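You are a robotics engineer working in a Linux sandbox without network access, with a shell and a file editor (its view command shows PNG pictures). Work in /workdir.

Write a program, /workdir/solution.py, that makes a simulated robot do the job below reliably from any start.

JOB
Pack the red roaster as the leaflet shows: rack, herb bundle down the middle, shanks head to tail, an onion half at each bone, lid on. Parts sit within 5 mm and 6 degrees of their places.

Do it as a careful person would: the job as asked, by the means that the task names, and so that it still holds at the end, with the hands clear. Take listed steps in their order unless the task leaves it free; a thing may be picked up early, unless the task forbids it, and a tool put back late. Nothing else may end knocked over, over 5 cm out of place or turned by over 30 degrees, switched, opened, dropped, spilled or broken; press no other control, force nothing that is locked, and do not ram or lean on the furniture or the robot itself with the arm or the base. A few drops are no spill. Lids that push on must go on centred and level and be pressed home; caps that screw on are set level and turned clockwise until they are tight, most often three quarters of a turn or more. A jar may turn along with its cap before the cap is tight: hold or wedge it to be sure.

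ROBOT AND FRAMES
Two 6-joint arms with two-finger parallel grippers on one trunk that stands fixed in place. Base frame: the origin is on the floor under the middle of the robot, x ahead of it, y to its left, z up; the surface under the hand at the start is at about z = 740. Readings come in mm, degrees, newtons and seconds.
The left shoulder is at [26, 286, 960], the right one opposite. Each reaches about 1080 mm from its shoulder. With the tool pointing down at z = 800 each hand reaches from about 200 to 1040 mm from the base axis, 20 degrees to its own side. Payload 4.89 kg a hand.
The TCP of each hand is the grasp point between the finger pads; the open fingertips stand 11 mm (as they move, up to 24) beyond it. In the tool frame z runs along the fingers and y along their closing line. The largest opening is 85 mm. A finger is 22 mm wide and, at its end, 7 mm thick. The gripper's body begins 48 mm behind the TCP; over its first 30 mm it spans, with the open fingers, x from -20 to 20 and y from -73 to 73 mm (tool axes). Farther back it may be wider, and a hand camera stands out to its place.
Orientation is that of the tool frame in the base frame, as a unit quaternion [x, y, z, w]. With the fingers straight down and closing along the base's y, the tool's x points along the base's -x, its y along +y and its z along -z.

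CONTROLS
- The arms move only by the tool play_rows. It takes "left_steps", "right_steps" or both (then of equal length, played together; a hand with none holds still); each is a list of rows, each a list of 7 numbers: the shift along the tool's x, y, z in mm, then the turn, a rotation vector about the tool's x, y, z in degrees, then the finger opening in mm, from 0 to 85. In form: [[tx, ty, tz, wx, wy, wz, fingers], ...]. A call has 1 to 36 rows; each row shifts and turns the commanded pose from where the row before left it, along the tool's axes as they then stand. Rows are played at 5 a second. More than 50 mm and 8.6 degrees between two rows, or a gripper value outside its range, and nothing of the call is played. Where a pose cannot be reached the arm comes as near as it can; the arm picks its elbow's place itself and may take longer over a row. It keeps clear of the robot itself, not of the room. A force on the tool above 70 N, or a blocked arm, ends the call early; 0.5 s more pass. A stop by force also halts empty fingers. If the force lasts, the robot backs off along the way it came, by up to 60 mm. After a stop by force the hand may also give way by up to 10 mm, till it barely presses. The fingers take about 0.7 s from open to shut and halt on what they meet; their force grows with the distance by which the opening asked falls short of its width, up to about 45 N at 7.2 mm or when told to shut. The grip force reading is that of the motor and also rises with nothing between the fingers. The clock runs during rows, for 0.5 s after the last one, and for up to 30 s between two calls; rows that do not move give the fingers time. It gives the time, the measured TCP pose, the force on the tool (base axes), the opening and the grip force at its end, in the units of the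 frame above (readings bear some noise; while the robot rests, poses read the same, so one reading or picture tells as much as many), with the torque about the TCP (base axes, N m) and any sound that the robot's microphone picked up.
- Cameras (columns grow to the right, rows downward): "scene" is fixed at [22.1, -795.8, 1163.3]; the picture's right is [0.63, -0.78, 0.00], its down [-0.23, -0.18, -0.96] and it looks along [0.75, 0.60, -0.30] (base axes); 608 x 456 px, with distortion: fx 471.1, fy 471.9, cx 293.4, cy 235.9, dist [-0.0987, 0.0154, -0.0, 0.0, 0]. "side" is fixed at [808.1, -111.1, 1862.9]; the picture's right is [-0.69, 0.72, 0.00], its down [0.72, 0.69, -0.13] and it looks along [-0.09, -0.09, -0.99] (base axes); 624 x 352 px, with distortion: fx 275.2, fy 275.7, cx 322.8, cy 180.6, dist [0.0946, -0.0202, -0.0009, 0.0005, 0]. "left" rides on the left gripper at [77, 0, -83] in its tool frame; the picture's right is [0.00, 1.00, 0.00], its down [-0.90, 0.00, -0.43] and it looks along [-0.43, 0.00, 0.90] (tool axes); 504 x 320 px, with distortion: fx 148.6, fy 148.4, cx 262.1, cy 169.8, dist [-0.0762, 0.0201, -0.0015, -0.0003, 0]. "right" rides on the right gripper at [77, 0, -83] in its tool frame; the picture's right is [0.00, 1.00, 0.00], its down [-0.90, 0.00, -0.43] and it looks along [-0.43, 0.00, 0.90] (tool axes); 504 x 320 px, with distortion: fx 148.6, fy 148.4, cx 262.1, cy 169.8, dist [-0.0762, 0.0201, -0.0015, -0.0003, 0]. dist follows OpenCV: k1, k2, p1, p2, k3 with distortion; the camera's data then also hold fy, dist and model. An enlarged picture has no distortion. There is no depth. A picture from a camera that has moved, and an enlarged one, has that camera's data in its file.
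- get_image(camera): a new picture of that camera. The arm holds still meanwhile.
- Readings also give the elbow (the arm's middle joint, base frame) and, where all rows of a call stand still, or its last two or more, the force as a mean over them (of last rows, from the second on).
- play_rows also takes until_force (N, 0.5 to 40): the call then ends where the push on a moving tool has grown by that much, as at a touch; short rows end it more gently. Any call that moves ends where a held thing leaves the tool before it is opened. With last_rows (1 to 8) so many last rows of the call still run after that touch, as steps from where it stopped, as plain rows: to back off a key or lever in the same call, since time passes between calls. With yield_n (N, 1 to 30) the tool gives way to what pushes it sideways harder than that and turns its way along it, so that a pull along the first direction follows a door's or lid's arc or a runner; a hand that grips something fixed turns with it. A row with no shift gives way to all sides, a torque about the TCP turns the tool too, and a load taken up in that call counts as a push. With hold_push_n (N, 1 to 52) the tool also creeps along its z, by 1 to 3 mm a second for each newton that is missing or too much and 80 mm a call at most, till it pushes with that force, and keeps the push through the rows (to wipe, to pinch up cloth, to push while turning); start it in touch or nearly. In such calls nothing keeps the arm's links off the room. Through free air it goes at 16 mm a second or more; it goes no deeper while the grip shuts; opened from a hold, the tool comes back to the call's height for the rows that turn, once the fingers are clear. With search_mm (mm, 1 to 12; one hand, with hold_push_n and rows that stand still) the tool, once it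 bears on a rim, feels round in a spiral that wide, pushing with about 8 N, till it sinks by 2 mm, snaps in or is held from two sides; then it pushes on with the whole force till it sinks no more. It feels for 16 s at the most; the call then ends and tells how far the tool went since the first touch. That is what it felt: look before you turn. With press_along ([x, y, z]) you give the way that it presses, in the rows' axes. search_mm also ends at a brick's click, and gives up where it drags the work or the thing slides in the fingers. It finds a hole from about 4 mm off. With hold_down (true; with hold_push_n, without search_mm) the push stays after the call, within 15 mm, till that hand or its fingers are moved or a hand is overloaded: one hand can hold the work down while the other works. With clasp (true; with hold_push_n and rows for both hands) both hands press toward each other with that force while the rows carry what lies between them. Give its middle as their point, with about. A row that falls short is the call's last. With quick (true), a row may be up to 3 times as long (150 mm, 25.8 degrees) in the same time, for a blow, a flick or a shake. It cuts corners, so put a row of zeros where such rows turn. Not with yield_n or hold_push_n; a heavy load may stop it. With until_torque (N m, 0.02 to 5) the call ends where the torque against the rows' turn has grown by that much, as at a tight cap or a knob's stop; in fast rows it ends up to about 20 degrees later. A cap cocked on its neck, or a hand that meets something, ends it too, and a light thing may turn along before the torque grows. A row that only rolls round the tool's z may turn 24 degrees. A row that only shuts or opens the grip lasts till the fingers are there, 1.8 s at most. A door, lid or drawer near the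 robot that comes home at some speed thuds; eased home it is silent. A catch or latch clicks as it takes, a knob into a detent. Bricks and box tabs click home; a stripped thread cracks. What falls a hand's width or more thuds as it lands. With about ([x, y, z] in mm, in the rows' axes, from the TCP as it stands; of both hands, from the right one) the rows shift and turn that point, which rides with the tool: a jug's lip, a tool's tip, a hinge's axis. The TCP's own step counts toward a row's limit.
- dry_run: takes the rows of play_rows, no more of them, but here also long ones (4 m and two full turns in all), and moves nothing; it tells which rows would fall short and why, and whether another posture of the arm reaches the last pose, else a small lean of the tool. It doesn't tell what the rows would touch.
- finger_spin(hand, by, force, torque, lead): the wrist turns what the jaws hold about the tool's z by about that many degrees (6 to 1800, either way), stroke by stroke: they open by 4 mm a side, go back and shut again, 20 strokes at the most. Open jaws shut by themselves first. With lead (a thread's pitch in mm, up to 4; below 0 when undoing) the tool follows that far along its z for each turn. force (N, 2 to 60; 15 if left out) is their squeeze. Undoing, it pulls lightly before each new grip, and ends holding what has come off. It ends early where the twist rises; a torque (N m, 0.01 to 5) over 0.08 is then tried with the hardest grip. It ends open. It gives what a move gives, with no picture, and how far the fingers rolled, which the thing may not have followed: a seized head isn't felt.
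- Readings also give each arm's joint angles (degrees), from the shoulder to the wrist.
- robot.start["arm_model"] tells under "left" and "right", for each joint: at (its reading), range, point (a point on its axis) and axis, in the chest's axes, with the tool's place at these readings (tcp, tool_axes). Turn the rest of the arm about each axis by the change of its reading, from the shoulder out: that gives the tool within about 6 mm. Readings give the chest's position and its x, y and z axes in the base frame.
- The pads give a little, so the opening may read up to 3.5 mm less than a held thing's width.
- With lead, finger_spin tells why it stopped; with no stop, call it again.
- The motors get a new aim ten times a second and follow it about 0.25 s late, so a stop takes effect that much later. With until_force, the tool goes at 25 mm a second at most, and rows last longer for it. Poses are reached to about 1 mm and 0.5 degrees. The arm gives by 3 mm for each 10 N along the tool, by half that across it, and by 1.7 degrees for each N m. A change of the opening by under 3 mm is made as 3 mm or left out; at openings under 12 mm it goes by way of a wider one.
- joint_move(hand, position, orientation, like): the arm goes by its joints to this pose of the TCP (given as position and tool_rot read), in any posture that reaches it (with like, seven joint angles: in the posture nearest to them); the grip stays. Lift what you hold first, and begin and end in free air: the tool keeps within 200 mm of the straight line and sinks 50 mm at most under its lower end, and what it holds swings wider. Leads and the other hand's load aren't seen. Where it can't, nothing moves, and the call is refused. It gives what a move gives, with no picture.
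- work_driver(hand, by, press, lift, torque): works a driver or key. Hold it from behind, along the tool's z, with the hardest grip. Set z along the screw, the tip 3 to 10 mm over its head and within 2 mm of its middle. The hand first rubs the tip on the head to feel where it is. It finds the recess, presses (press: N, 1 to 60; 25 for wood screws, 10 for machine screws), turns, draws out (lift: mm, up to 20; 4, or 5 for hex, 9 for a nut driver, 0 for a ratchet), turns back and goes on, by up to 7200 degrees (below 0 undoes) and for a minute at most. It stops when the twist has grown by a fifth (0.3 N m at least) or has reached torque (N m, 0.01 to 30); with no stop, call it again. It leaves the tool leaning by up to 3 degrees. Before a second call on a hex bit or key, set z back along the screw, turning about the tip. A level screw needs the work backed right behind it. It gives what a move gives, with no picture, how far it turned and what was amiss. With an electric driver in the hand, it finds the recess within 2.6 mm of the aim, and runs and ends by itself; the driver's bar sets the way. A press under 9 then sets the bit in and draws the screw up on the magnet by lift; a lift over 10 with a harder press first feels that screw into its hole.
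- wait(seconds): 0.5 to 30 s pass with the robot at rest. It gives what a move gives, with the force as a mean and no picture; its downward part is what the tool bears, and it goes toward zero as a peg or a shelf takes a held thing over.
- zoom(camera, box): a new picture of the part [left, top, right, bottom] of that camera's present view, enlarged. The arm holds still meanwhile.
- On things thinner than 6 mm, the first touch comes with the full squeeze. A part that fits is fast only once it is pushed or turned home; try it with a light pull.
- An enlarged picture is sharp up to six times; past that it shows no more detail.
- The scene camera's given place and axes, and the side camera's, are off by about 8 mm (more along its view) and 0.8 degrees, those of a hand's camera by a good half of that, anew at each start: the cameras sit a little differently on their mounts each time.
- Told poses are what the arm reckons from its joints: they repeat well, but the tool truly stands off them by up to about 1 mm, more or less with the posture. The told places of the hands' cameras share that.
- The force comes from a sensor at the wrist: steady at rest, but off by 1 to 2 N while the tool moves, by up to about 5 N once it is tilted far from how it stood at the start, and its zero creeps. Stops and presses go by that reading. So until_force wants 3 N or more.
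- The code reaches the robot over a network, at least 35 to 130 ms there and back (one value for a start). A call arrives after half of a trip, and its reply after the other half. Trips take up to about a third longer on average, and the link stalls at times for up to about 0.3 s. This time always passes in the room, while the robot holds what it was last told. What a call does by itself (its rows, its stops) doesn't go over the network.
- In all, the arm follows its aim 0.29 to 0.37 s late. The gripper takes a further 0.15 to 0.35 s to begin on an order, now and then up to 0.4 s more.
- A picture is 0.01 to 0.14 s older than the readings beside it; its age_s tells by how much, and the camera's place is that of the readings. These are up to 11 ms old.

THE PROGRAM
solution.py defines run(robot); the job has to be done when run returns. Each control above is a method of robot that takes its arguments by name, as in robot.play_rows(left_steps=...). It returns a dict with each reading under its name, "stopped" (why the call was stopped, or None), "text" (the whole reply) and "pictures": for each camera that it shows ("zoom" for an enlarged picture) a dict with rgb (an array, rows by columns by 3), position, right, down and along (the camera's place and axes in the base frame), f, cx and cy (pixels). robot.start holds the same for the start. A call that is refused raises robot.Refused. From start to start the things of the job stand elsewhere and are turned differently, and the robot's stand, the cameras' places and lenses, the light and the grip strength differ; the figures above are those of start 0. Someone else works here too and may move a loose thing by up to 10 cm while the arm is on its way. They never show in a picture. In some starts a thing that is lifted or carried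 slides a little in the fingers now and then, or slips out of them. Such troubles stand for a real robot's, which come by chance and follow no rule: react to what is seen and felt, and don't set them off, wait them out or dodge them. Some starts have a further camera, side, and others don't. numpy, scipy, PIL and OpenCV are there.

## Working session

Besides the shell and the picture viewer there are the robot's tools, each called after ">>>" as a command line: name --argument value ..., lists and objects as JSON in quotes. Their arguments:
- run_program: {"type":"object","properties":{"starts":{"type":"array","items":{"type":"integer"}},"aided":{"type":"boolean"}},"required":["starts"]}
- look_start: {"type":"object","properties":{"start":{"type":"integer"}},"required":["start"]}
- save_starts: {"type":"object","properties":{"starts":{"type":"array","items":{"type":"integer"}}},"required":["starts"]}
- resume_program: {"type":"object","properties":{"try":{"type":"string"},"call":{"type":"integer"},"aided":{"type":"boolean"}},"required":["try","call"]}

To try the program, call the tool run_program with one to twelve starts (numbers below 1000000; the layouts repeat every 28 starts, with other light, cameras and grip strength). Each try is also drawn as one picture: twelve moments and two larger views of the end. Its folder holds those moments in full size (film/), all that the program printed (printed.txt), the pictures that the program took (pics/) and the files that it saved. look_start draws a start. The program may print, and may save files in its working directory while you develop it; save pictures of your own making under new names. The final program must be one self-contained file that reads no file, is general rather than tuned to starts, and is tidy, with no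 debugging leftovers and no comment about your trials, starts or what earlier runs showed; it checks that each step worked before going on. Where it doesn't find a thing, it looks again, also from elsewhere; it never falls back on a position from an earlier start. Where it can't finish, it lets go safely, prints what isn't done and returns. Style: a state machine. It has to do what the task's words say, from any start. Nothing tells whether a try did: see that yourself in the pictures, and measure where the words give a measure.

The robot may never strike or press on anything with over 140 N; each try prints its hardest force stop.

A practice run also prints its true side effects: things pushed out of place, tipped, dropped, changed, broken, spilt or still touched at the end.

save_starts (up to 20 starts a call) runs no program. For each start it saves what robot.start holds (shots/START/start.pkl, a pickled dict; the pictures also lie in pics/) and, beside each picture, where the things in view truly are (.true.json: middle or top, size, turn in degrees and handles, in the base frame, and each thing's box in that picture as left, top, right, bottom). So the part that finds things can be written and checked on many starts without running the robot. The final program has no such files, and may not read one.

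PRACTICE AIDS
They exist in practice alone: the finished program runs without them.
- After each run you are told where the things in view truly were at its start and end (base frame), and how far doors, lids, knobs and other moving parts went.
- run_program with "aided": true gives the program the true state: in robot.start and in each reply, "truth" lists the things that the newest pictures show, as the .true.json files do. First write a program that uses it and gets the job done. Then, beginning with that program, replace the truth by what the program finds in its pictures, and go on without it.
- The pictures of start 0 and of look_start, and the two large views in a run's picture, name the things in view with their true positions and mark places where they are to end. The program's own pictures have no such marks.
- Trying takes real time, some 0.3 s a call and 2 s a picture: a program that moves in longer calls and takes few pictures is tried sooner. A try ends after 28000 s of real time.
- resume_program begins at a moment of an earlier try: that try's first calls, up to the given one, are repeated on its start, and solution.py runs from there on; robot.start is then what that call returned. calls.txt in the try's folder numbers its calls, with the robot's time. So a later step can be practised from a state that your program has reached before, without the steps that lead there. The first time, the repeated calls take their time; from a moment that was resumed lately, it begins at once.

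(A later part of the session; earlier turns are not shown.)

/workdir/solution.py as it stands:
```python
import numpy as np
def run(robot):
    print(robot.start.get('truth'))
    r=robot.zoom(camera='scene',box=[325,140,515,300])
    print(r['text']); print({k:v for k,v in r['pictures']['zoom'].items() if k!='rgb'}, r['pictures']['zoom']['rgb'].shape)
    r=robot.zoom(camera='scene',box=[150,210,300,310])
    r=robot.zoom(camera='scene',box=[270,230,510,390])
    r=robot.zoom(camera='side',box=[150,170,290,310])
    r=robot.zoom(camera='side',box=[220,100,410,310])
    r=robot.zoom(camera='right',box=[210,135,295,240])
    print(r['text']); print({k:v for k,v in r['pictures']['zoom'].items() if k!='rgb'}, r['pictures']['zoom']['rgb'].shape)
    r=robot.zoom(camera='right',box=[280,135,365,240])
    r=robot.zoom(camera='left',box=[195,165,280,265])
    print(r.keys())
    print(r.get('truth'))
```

View /workdir/runs/004_start0/film.png

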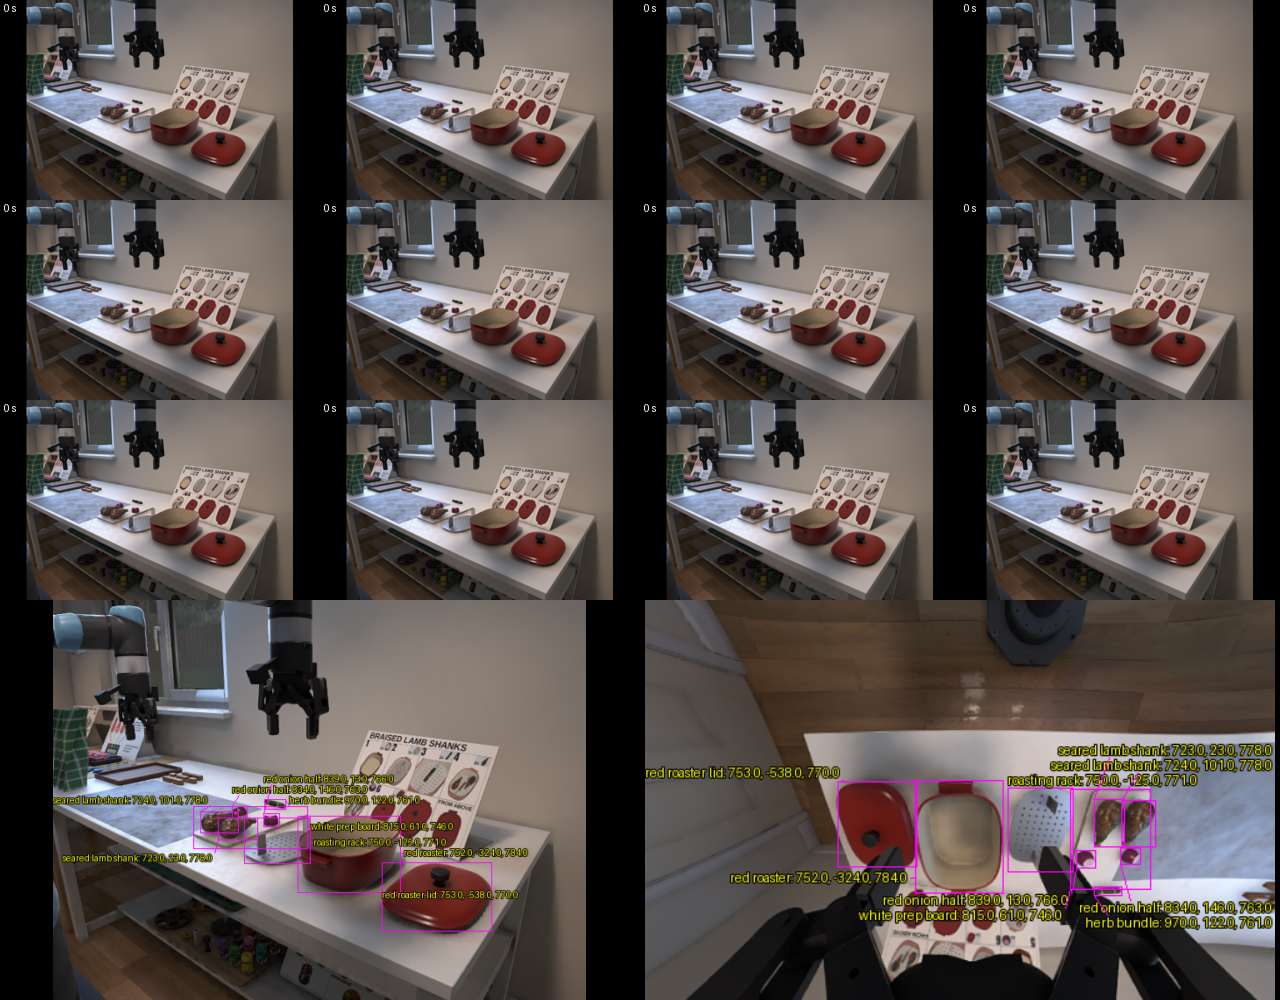

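View /workdir/runs/004_start0/pics/001_zoom.png

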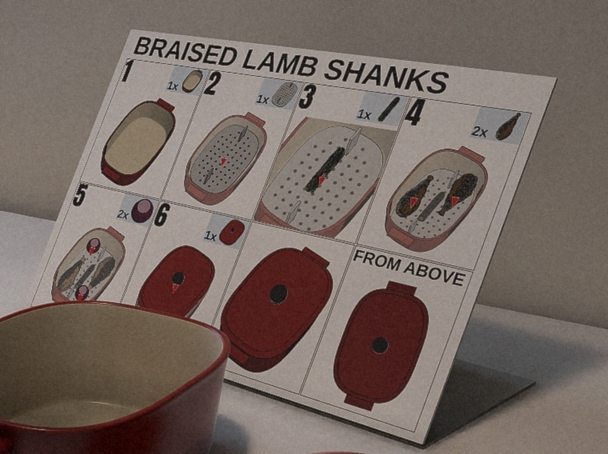

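View /workdir/runs/004_start0/pics/002_zoom.png

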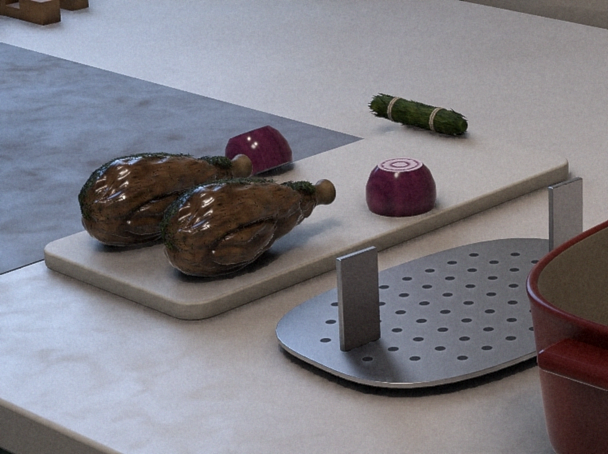

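View /workdir/runs/004_start0/pics/003_zoom.png

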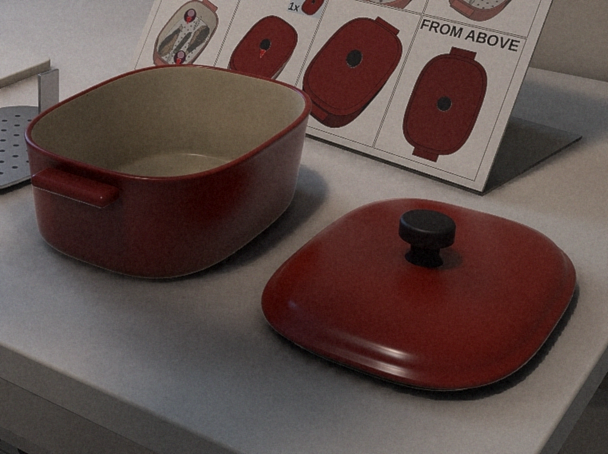

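View /workdir/runs/004_start0/pics/007_zoom.png

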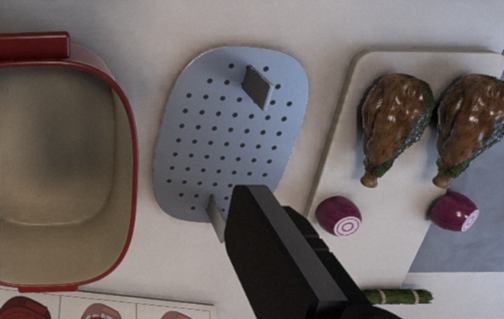

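```bash
cd /workdir; mkdir -p dev; cat > dev/cam.py <<'E'
import numpy as np, json, cv2
from PIL import Image
def load(path):
    path=path.replace('.png','')
    c=json.load(open(path+'.json'))
    for k in ('position','right','down','along'): c[k]=np.array(c[k],float)
    c['rgb']=np.array(Image.open(path+'.png').convert('RGB'))
    return c
def ray(c,uv):
    uv=np.atleast_2d(np.array(uv,float))
    K=np.array([[c['f'],0,c['cx']],[0,c.get('fy',c['f']),c['cy']],[0,0,1]])
    d=np.array(c.get('dist',[0,0,0,0,0]),float)
    n=cv2.undistortPointsIter(uv[:,None,:],K,d,None,None,(3,50,1e-9))[:,0]
    return n[:,:1]*c['right']+n[:,1:]*c['down']+c['along']
def onplane(c,uv,z):
    r=ray(c,uv); t=(z-c['position'][2])/r[:,2]
    return c['position']+r*t[:,None]
def proj(c,P):
    P=np.atleast_2d(P)-c['position']
    z=P@c['along']; x=P@c['right']/z; y=P@c['down']/z
    k1,k2,p1,p2,k3=c.get('dist',[0,0,0,0,0])
    r2=x*x+y*y; g=1+k1*r2+k2*r2*r2
    xd=x*g+2*p1*x*y+p2*(r2+2*x*x); yd=y*g+p1*(r2+2*y*y)+2*p2*x*y
    return np.stack([c['f']*xd+c['cx'],c.get('fy',c['f'])*yd+c['cy']],1)
def tri(obs):
    A=np.zeros((3,3));b=np.zeros(3)
    for c,uv in obs:
        r=ray(c,uv)[0]; r/=np.linalg.norm(r); M=np.eye(3)-np.outer(r,r); A+=M; b+=M@c['position']
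    return np.linalg.solve(A,b)
E
python3 -c "
import sys; sys.path.insert(0,'dev')
from cam import *
c=load('runs/004_start0/pics/001_zoom')
print(onplane(c,[[422,445],[230,380],[537,383]],740))
s=load('runs/004_start0/pics/000_side')
print(tri([(c,[556,78]),(s,[160,188])]),tri([(c,[131,30]),(s,[232,305])]))
"
```

```text
[[ 969.45929572 -506.44873834  740.        ]
 [ 998.75487163 -329.51681706  740.        ]
 [1157.89819155 -538.96995043  740.        ]]
[1087.22482539 -533.69365229 1008.89047621] [1165.73032824 -123.11600423 1010.98438055]
```

View /workdir/runs/004_start0/pics/004_zoom.png

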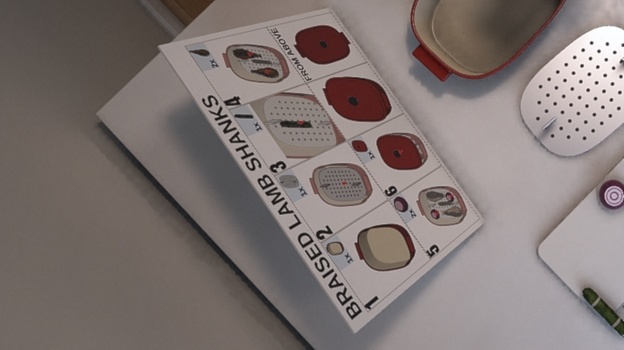

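```bash
cd /workdir; cat > dev/lib0.py <<'E'
import numpy as np
from scipy.spatial.transform import Rotation as Rot
DOWN=np.diag([-1.,1,-1])
CAMP=np.array([77.,0,-83])
CAMR=np.array([[0,1,0],[-0.9028,0,-0.4301],[-0.4301,0,0.9028]]).T
def Rz(a): return Rot.from_euler('z',a,degrees=True).as_matrix()
def Ry(a): return Rot.from_euler('y',a,degrees=True).as_matrix()
def Rx(a): return Rot.from_euler('x',a,degrees=True).as_matrix()
class Bot:
    def __init__(s,robot):
        s.r=robot; s.last=robot.start; s.grip={h:min(85,robot.start[h+'_width']) for h in('left','right')}
    def pose(s,h):
        return np.array(s.last[h+'_position'],float),Rot.from_quat(s.last[h+'_tool_rot']).as_matrix()
    def rows(s,h,p,R,g,step=40,turn=8,p0=None,R0=None):
        if p0 is None: p0,R0=s.pose(h)
        rv=Rot.from_matrix(R0.T@R).as_rotvec()
        n=int(max(1,np.ceil(np.linalg.norm(p-p0)/step),np.ceil(np.degrees(np.linalg.norm(rv))/turn)))
        out=[];Rc=R0
        for i in range(n):
            out.append([*map(float,Rc.T@(p-p0)/n),*map(float,np.degrees(rv)/n),float(g)])
            Rc=Rc@Rot.from_rotvec(rv/n).as_matrix()
        return out
    def play(s,h,rows,**k):
        for i in range(0,len(rows),36):
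            s.last=s.r.play_rows(**{h+'_steps':rows[i:i+36]},**k)
            if s.last['stopped']: print('STOP',s.last['stopped']); break
        return s.last
    def move(s,h,p,R,g=None,step=40,turn=8,**k):
        if g is not None: s.grip[h]=g
        p=np.array(p,float)
        r=s.play(h,s.rows(h,p,R,s.grip[h],step,turn),**k)
        q,Q=s.pose(h)
        print('move',h,p.round(1),'err',(q-p).round(1),np.degrees(Rot.from_matrix(Q@R.T).as_rotvec()).round(2),'F',r[h+'_ft_force'],'T',r[h+'_torque'],'w',r[h+'_width'],r[h+'_finger_force'],'t',r['clock'])
        return r
    def fingers(s,h,g,n=1):
        s.grip[h]=g
        r=s.play(h,[[0,0,0,0,0,0,float(g)]]*n)
        print('fingers',h,g,'F',r[h+'_ft_force'],'T',r[h+'_torque'],'w',r[h+'_width'],r[h+'_finger_force'],'t',r['clock'])
        return r
def campose(c,along,down):
    along=np.array(along,float);along/=np.linalg.norm(along)
    down=np.array(down,float);down-=along*(down@along);down/=np.linalg.norm(down)
    Rc=np.stack([np.cross(down,along),down,along],1)
    R=Rot.from_matrix(Rc@CAMR.T).as_matrix()
    return np.array(c)-R@CAMP,R
def proj(c,P):
    P=np.atleast_2d(P)-c['position']
    z=P@c['along']; x=P@c['right']/z; y=P@c['down']/z
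    k1,k2,p1,p2,k3=c.get('dist',[0,0,0,0,0])
    r2=x*x+y*y; g=1+k1*r2+k2*r2*r2
    xd=x*g+2*p1*x*y+p2*(r2+2*x*x); yd=y*g+p1*(r2+2*y*y)+2*p2*x*y
    return np.stack([c['f']*xd+c['cx'],c.get('fy',c['f'])*yd+c['cy']],1)
E
cat > dev/x1.py <<'E'
def run(robot):
    b=Bot(robot)
    O=np.array([969,-506,740.]);U=np.array([79,411,0.]);V=np.array([118,-27,269.])
    n=np.cross(V,U);n/=np.linalg.norm(n)
    if n[0]>0:n=-n
    def at(u,v,d):
        p,R=campose(O+U*u+V*v+n*d,-n,V)
        r=b.move('right',p,R)
        return r
    r=at(0.5,0.55,260)
    print(r['text']); print(r.keys(), r['pictures'].keys())
    g=robot.get_image(camera='right'); print(g['text']); print(g.keys())
    robot.zoom(camera='right',box=[120,60,400,260])
    for u,v in [(0.125,0.66),(0.375,0.66),(0.625,0.66),(0.875,0.66),(0.875,0.23),(0.625,0.23),(0.375,0.23),(0.125,0.23)]:
        at(u,v,200)
        robot.zoom(camera='right',box=[262-42,170-27-24,262+42,170+27-24])
        robot.zoom(camera='right',box=[262-42,170-27+24,262+42,170+27+24])
E
cat dev/lib0.py dev/x1.py > solution.py
```

```text
(no output)
```

>>> run_program --starts '[0]'

```text
start 0: the program ran to its end; ended at 15 s after 27 calls; force stops 0; side effects: none; picture: runs/005_start0/film.png
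truly, at the start (base frame, mm): red roaster middle [752.0, -324.0, 784.0], turned -88.0 degrees; roasting rack middle [750.0, -125.0, 771.0], turned -95.0 degrees; seared lamb shank middle [724.0, 101.0, 778.0], turned -1.0 degrees; red onion half middle [834.0, 146.0, 763.0], turned 82.0 degrees; seared lamb shank middle [723.0, 23.0, 778.0], turned -1.0 degrees; red onion half middle [839.0, 13.0, 766.0], turned 86.0 degrees; herb bundle middle [970.0, 122.0, 761.0], turned 180.0 degrees; red roaster lid middle [753.0, -538.0, 770.0], turned -89.0 degrees; white prep board middle [815.0, 61.0, 746.0], turned -91.0 degrees
truly, at the end (base frame, mm): red roaster middle [752.0, -324.0, 784.0], turned -88.0 degrees; roasting rack middle [750.0, -125.0, 771.0], turned -95.0 degrees; seared lamb shank middle [724.0, 101.0, 778.0], turned -1.0 degrees; red onion half middle [834.0, 146.0, 763.0], turned 82.0 degrees; seared lamb shank middle [723.0, 23.0, 778.0], turned -1.0 degrees; red onion half middle [839.0, 13.0, 766.0], turned 86.0 degrees; herb bundle middle [970.0, 122.0, 761.0], turned 180.0 degrees; red roaster lid middle [753.0, -538.0, 770.0], turned -89.0 degrees; leaflet middle [1069.0, -321.0, 873.0], turned -99.0 degrees; white prep board middle [815.0, 61.0, 746.0], turned -91.0 degrees
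move right [ 950.8 -292.3  981.1] err [-0.5  0.4 -0. ] [0.08 0.19 0.03] F [0.1, 1.2, 0.6] T [-0.16, 0.01, -0.11] w 85.1 0.0 t 2.7
clock: 2.7
left_position: [537.2, 159.7, 1030.6]
left_tool_rot: [0.0, 1.0, 0.0, 0.0]
left_ft_force: [-0.1, 0.4, -0.1]
left_torque: [-0.06, -0.02, 0.0]
left_width: 85.1
left_finger_force: 0.0
left_joint angles: [14.3, 6.8, 0.0, 99.4, 106.3, 90.0, 14.3]
left_elbow: [107.0, 401.0, 1382.0]
right_position: [950.3, -291.9, 981.1]
right_tool_rot: [0.094, 0.935, -0.027, 0.342]
right_ft_force: [0.1, 1.2, 0.6]
right_torque: [-0.16, 0.01, -0.11]
right_width: 85.1
right_finger_force: 0.0
right_joint angles: [1.7, 45.6, 0.0, 67.6, 152.8, 97.6, 10.4]
right_elbow: [363.0, -404.0, 1256.9]
right joints allow a turn about the tool's z of: [160.0, -180.0]
chest position: [-0.1, -0.1, 959.9]
chest axes: [[1.0, 0.0001, 0.0], [-0.0001, 1.0, 0.0], [0.0, 0.0, 1.0]]
dict_keys(['stopped', 'text', 'clock', 'left_position', 'left_tool_rot', 'left_ft_force', 'left_torque', 'left_width', 'left_finger_force', 'left_joint angles', 'left_elbow', 'right_position', 'right_tool_rot', 'right_ft_force', 'right_torque', 'right_width', 'right_finger_force', 'right_joint angles', 'right_elbow', "right joints allow a turn about the tool's z of", 'chest position', 'chest axes', 'pictures']) dict_keys([])
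taken
dict_keys(['stopped', 'text', 'taken', 'pictures'])
move right [ 987.9 -459.7  986.1] err [0.3 0.2 0.6] [ 0.27 -0.08  0.1 ] F [-0.1, 1.0, 0.6] T [-0.13, 0.03, -0.07] w 85.1 0.1 t 4.5
move right [1007.7 -357.   986.1] err [ 0.5  0.1 -0.9] [-0.26 -0.29  0.15] F [0.5, 0.5, 0.8] T [-0.09, 0.08, -0.05] w 85.1 0.2 t 5.9
move right [1027.4 -254.2  986.1] err [ 0.1 -0.4 -0.4] [-0.26  0.08 -0.1 ] F [0.5, 0.6, 0.4] T [-0.1, 0.04, -0.05] w 85.1 0.1 t 7.3
move right [1047.2 -151.5  986.1] err [0.6 0.8 0.3] [ 0.09 -0.06 -0.08] F [0.1, 0.5, 0.3] T [-0.09, 0.01, -0.05] w 85.1 0.0 t 9.0
move right [ 996.4 -139.9  870.4] err [-0.7 -0.2  0.4] [-0.05 -0.05 -0.02] F [0.4, 0.9, 0.5] T [-0.11, 0.07, -0.06] w 85.1 0.0 t 10.6
move right [ 976.7 -242.6  870.4] err [-0.4  0.  -0.7] [ 0.33  0.17 -0.  ] F [0.3, 1.1, 0.3] T [-0.17, 0.03, -0.1] w 85.1 0.1 t 12.1
move right [ 956.9 -345.4  870.4] err [ 0.2 -0.   1.1] [-0.02 -0.42  0.13] F [0.0, 1.4, 0.2] T [-0.18, 0.01, -0.14] w 85.1 0.2 t 13.5
move right [ 937.2 -448.1  870.4] err [-0.1  0.5  0.2] [-0.06  0.31  0.09] F [1.0, 1.2, 0.7] T [-0.14, 0.14, -0.13] w 85.1 0.2 t 14.9
```

```bash
cd /workdir; ls runs/005_start0/pics; cat > dev/mont.py <<'E'
import sys
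from PIL import Image
def mont(files,out,cols=2,rot=False,scale=1):
    ims=[Image.open(f).convert('RGB') for f in files]
    if rot: ims=[i.rotate(180) for i in ims]
    if scale!=1: ims=[i.resize((int(i.width*scale),int(i.height*scale)),Image.LANCZOS) for i in ims]
    w=max(i.width for i in ims);h=max(i.height for i in ims)
    M=Image.new('RGB',(w*cols,h*((len(ims)+cols-1)//cols)))
    for k,i in enumerate(ims): M.paste(i,((k%cols)*w,(k//cols)*h))
    M.save(out)
if __name__=='__main__':
    out=sys.argv[1];cols=int(sys.argv[2]);rot=int(sys.argv[3]);sc=float(sys.argv[4])
    mont(sys.argv[5:],out,cols,rot,sc)
E
cd runs/005_start0/pics; python3 /workdir/dev/mont.py /workdir/pics/m.png 3 1 1 $(ls *.png | tail -n +5)
```

```text
000_left.json
000_left.png
000_right.json
000_right.png
000_scene.json
000_scene.png
000_side.json
000_side.png
002_right.json
002_right.png
003_zoom.json
003_zoom.png
005_zoom.json
005_zoom.png
006_zoom.json
006_zoom.png
009_zoom.json
009_zoom.png
010_zoom.json
010_zoom.png
012_zoom.json
012_zoom.png
013_zoom.json
013_zoom.png
015_zoom.json
015_zoom.png
016_zoom.json
016_zoom.png
018_zoom.json
018_zoom.png
019_zoom.json
019_zoom.png
022_zoom.json
022_zoom.png
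023_zoom.json
023_zoom.png
025_zoom.json
025_zoom.png
026_zoom.json
026_zoom.png
028_zoom.json
028_zoom.png
029_zoom.json
029_zoom.png
```

View /workdir/pics/m.png

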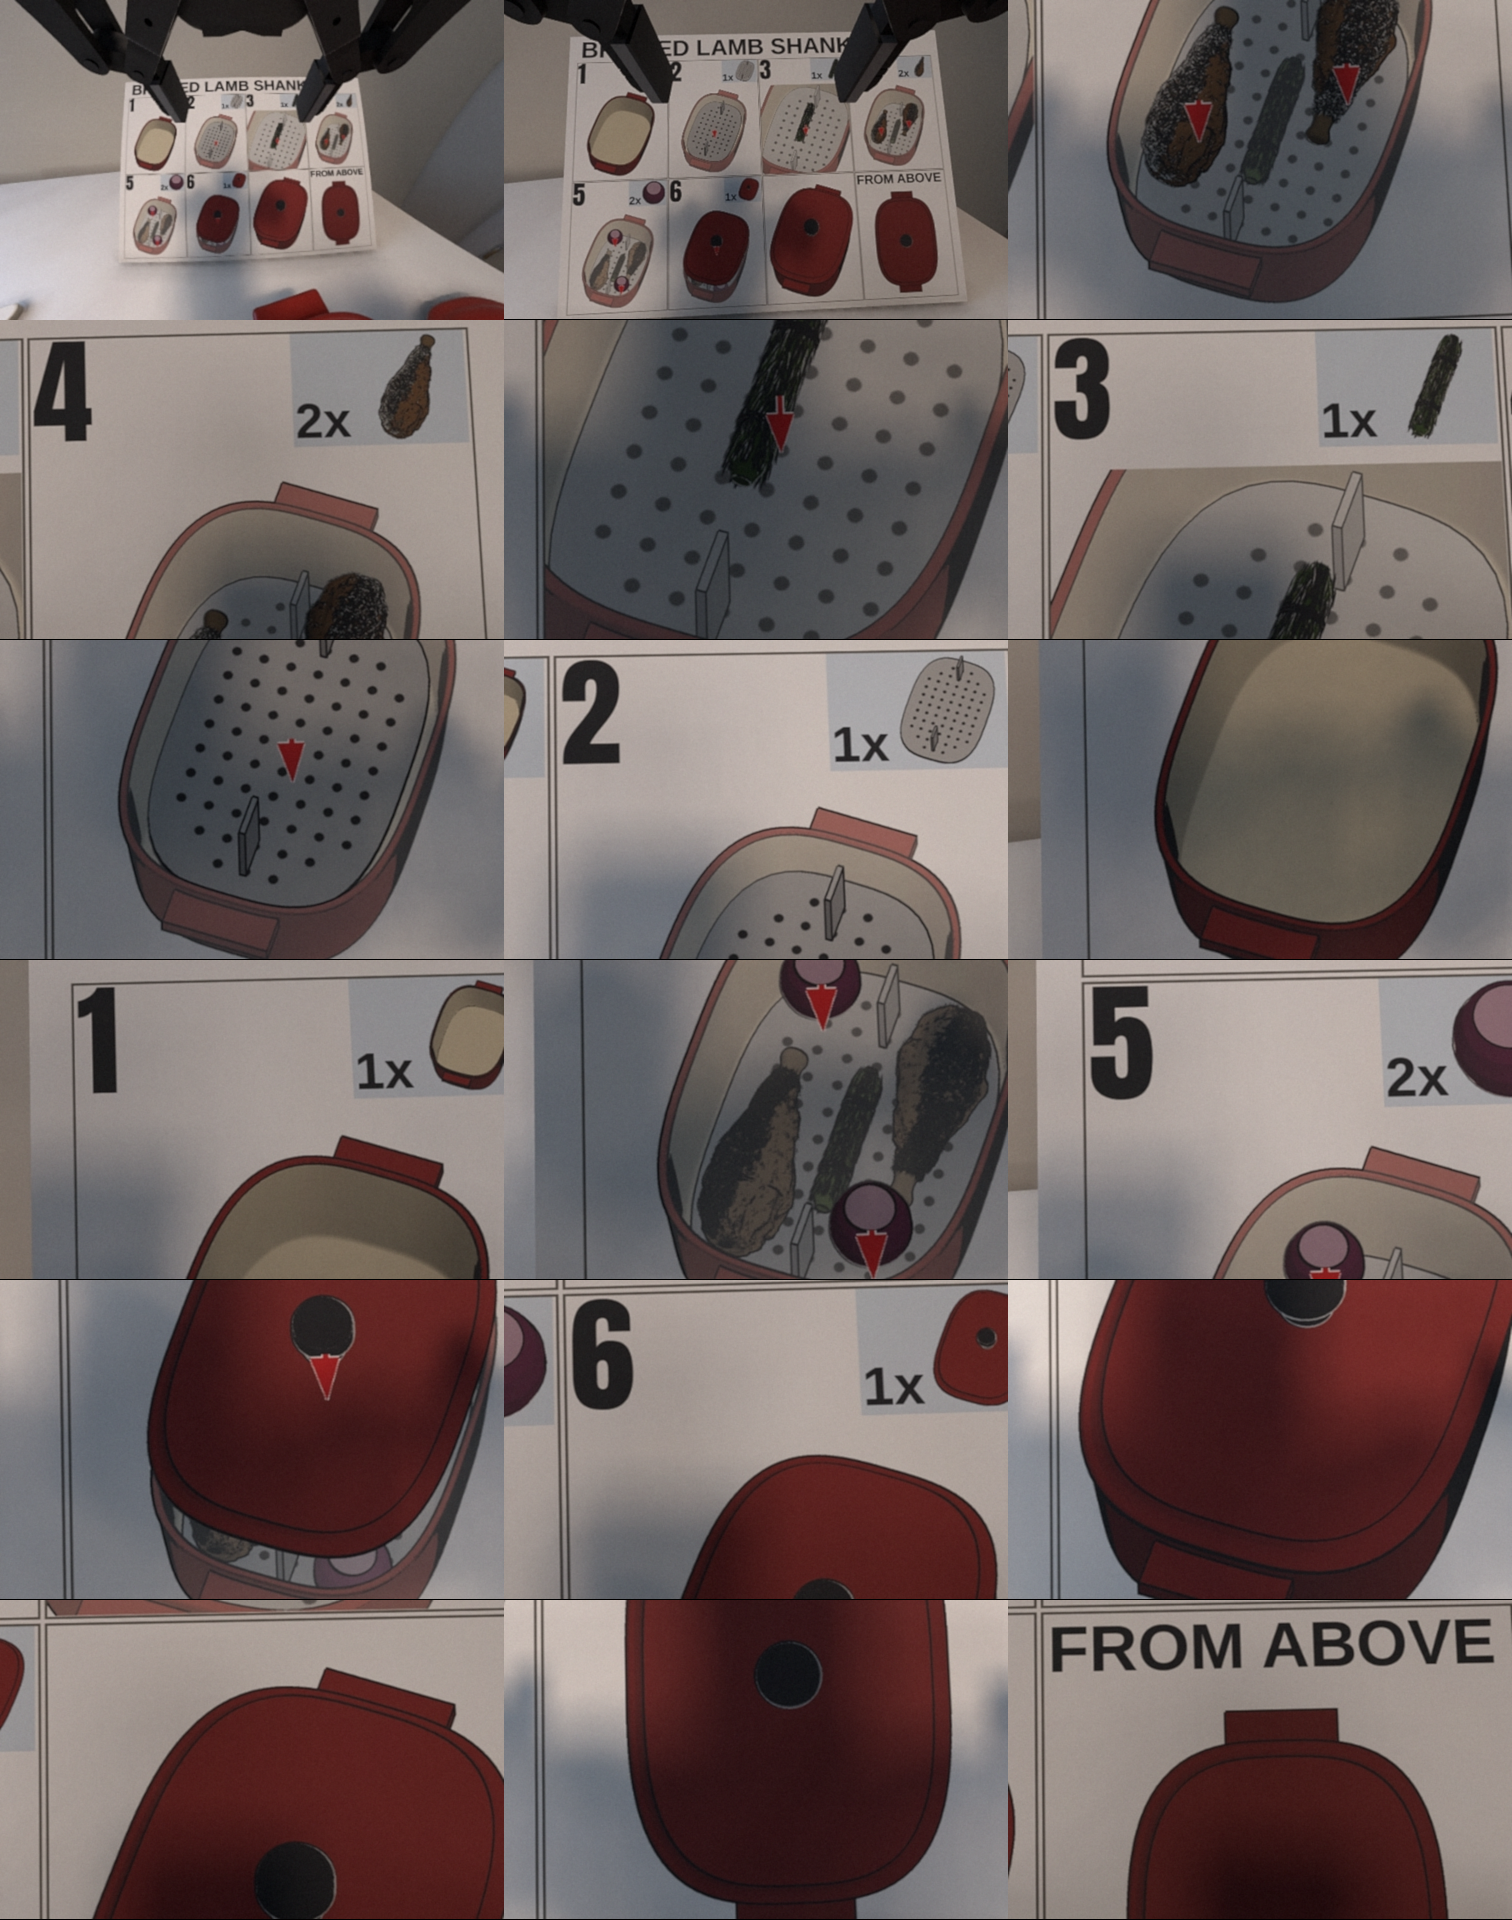

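```bash
cd /workdir; python3 dev/mont.py pics/m.png 3 0 0.85 $(for s in 2 3 5 6 8 12 16 19 20 21 25 27; do echo shots/$s/pics/000_scene.png; done); python3 dev/mont.py pics/m2.png 3 1 1 $(for s in 2 3 5 6 8 12 16 19 20 21 25 27; do echo shots/$s/pics/000_left.png; done)
cat > dev/tab2.py <<'E'
import json,glob,pickle,numpy as np
for s in range(28):
    seen={}
    for f in sorted(glob.glob(f'shots/{s}/pics/*.true.json')):
        for t in json.load(open(f))['things']:
            seen[(t['name'],tuple(t['centre']))]=t
    o=[]
    for k in sorted(seen):
        t=seen[k];c=np.array(t['centre'][:2])
        if 'board' in k[0] or 'leaf' in k[0]: continue
        o.append('%s L%d R%d'%(k[0].split()[-1][:4],np.linalg.norm(c-[60,420]),np.linalg.norm(c-[60,-420])))
    st=pickle.load(open(f'shots/{s}/start.pkl','rb'))
    print(s,' | '.join(o), st['arm_model']['left']['point'][0], st['chest position'], st['pictures']['scene']['position'])
E
python3 dev/tab2.py
```

```text
0 bund L957 R1059 | half L821 R958 | half L878 R891 | roas L1016 R698 | lid L1182 R702 | rack L879 R750 | shan L772 R797 | shan L736 R844 [60.0, 420.0, 0.0] [-0.1, -0.1, 959.9] [  22.1 -795.8 1163.3]
1 bund L925 R942 | half L798 R817 | half L785 R876 | roas L999 R666 | lid L1171 R685 | rack L884 R748 | shan L631 R770 | shan L688 R719 [60.0, 420.0, 0.0] [0.2, 0.1, 960.1] [   59.6 -1245.1  1441.5]
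2 bund L899 R1019 | half L793 R838 | half L767 R908 | roas L959 R673 | lid L1153 R698 | rack L794 R692 | shan L697 R763 | shan L652 R902 [60.0, 420.0, 0.0] [0.0, -0.0, 959.9] [  94.7  483.2 1262.4]
3 bund L936 R1104 | half L861 R951 | half L836 R1011 | roas L1019 R802 | lid L1136 R742 | rack L920 R879 | shan L748 R866 | shan L727 R927 [60.0, 420.0, 0.0] [-0.1, 0.2, 960.0] [ 295.2  641.  1078.8]
4 bund L1049 R1103 | half L919 R984 | half L894 R1026 | roas L1068 R838 | lid L1220 R828 | rack L912 R850 | shan L807 R881 | shan L778 R928 [60.0, 420.0, 0.0] [-0.0, -0.2, 959.8] [ -81.4 -991.4 1337.2]
5 bund L951 R1104 | half L822 R1100 | half L869 R1011 | roas L915 R781 | lid L1045 R723 | rack L752 R823 | shan L649 R881 | shan L626 R961 [60.0, 420.0, 0.0] [-0.1, 0.1, 960.1] [-192.8  740.1 1328.9]
6 bund L921 R1044 | half L817 R922 | half L793 R970 | roas L968 R757 | lid L1076 R650 | rack L850 R825 | shan L671 R705 | shan L636 R871 [60.0, 420.0, 0.0] [-0.1, 0.1, 960.0] [ 255.  -911.6 1086.3]
7 bund L966 R1157 | half L893 R1028 | half L881 R1095 | roas L994 R834 | lid L1154 R825 | rack L914 R937 | shan L792 R952 | shan L773 R1003 [60.0, 420.0, 0.0] [0.1, 0.1, 960.0] [ 320.4 -778.  1307.9]
8 bund L921 R1049 | half L782 R947 | half L834 R896 | roas L980 R708 | lid L1142 R703 | rack L888 R825 | shan L625 R873 | shan L726 R796 [60.0, 420.0, 0.0] [0.1, 0.1, 959.9] [  73.1  493.4 1157.8]
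9 bund L953 R1003 | half L809 R899 | half L858 R874 | roas L1013 R701 | lid L1216 R771 | rack L907 R779 | shan L752 R771 | shan L714 R818 [60.0, 420.0, 0.0] [0.2, 0.0, 959.9] [ 218.4  459.2 1171.7]
10 bund L877 R1103 | half L802 R1034 | half L887 R1025 | roas L933 R759 | lid L1095 R740 | rack L847 R862 | shan L682 R929 | shan L751 R905 [60.0, 420.0, 0.0] [0.1, -0.1, 960.1] [ 160.   534.2 1215.9]
11 bund L965 R1074 | half L833 R979 | half L859 R1070 | roas L982 R814 | lid L1114 R764 | rack L856 R873 | shan L647 R939 | shan L719 R882 [60.0, 420.0, 0.0] [0.0, -0.0, 960.2] [ 195.4 -765.5 1225.4]
12 bund L958 R1008 | half L786 R859 | half L812 R939 | roas L1003 R746 | lid L1156 R729 | rack L903 R832 | shan L718 R689 | shan L701 R856 [60.0, 420.0, 0.0] [-0.1, 0.1, 959.9] [ 164.6  581.2 1111.9]
13 bund L893 R1065 | half L762 R1010 | half L820 R965 | roas L933 R775 | lid L1082 R724 | rack L810 R831 | shan L630 R833 | shan L650 R915 [60.0, 420.0, 0.0] [-0.1, 0.1, 959.9] [  21.7 -618.4 1247.5]
14 bund L992 R1166 | half L849 R1004 | half L858 R1079 | roas L976 R799 | lid L1083 R712 | rack L832 R855 | shan L714 R894 | shan L692 R949 [60.0, 420.0, 0.0] [-0.1, -0.0, 960.0] [ 274.3  625.4 1267. ]
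15 bund L980 R1157 | half L910 R1084 | half L898 R1133 | roas L961 R840 | lid L1119 R821 | rack L907 R965 | shan L792 R990 | shan L777 R1043 [60.0, 420.0, 0.0] [0.1, 0.1, 960.1] [ 594.5 -908.1 1159.4]
16 bund L996 R1013 | half L917 R920 | half L884 R958 | roas L1067 R786 | lid L1206 R748 | rack L947 R829 | shan L765 R682 | shan L752 R858 [60.0, 420.0, 0.0] [-0.2, 0.1, 960.1] [ 787.3  611.3 1265.8]
17 bund L958 R1082 | half L846 R982 | half L866 R1091 | roas L958 R803 | lid L1088 R721 | rack L858 R882 | shan L728 R903 | shan L710 R989 [60.0, 420.0, 0.0] [-0.0, -0.1, 960.2] [ 143.8 -694.6 1183. ]
18 bund L923 R1020 | half L817 R911 | half L876 R882 | roas L1024 R720 | lid L1192 R735 | rack L886 R761 | shan L750 R767 | shan L695 R846 [60.0, 420.0, 0.0] [-0.2, -0.2, 960.0] [ 229.7 -958.6 1206.9]
19 bund L945 R1045 | half L851 R1025 | half L877 R982 | roas L980 R770 | lid L1145 R768 | rack L907 R887 | shan L723 R757 | shan L775 R968 [60.0, 420.0, 0.0] [-0.0, 0.1, 960.1] [ 549.  -946.7 1278.7]
20 bund L1029 R1215 | half L881 R1091 | half L919 R1053 | roas L1029 R870 | lid L1159 R810 | rack L914 R937 | shan L764 R1025 | shan L804 R951 [60.0, 420.0, 0.0] [-0.0, 0.2, 960.0] [ 186.2  980.9 1193.5]
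21 bund L890 R1086 | half L732 R948 | half L729 R1038 | roas L884 R762 | lid L1028 R648 | rack L783 R852 | shan L506 R929 | shan L615 R865 [60.0, 420.0, 0.0] [0.1, 0.1, 959.9] [ 316.4 -854.3 1294.5]
22 bund L863 R1005 | half L778 R927 | half L880 R939 | roas L1045 R807 | lid L1217 R798 | rack L919 R848 | shan L685 R847 | shan L770 R837 [60.0, 420.0, 0.0] [-0.0, 0.1, 960.0] [ 475.1 -981.7 1294.8]
23 bund L908 R1058 | half L799 R1004 | half L888 R982 | roas L967 R743 | lid L1115 R703 | rack L850 R812 | shan L704 R896 | shan L735 R847 [60.0, 420.0, 0.0] [0.1, -0.0, 959.9] [ 159.7  491.2 1143. ]
24 bund L929 R1005 | half L780 R995 | half L835 R933 | roas L946 R723 | lid L1118 R710 | rack L850 R825 | shan L610 R865 | shan L703 R828 [60.0, 420.0, 0.0] [-0.3, 0.0, 960.1] [ 191.8 -858.1 1252.9]
25 bund L979 R1163 | half L797 R1057 | half L879 R1089 | roas L966 R849 | lid L1083 R779 | rack L850 R908 | shan L676 R988 | shan L717 R927 [60.0, 420.0, 0.0] [-0.0, -0.0, 960.0] [ 511.2  804.1 1251.4]
26 bund L989 R1132 | half L918 R1014 | half L896 R1064 | roas L1003 R793 | lid L1167 R786 | rack L919 R894 | shan L739 R955 | shan L784 R901 [60.0, 420.0, 0.0] [-0.1, -0.1, 960.0] [  617.5 -1265.4  1446.8]
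27 bund L897 R972 | half L766 R898 | half L796 R862 | roas L977 R701 | lid L1104 R616 | rack L791 R700 | shan L606 R777 | shan L692 R755 [60.0, 420.0, 0.0] [-0.1, -0.2, 959.9] [ 308.1 -983.1 1175.3]
```

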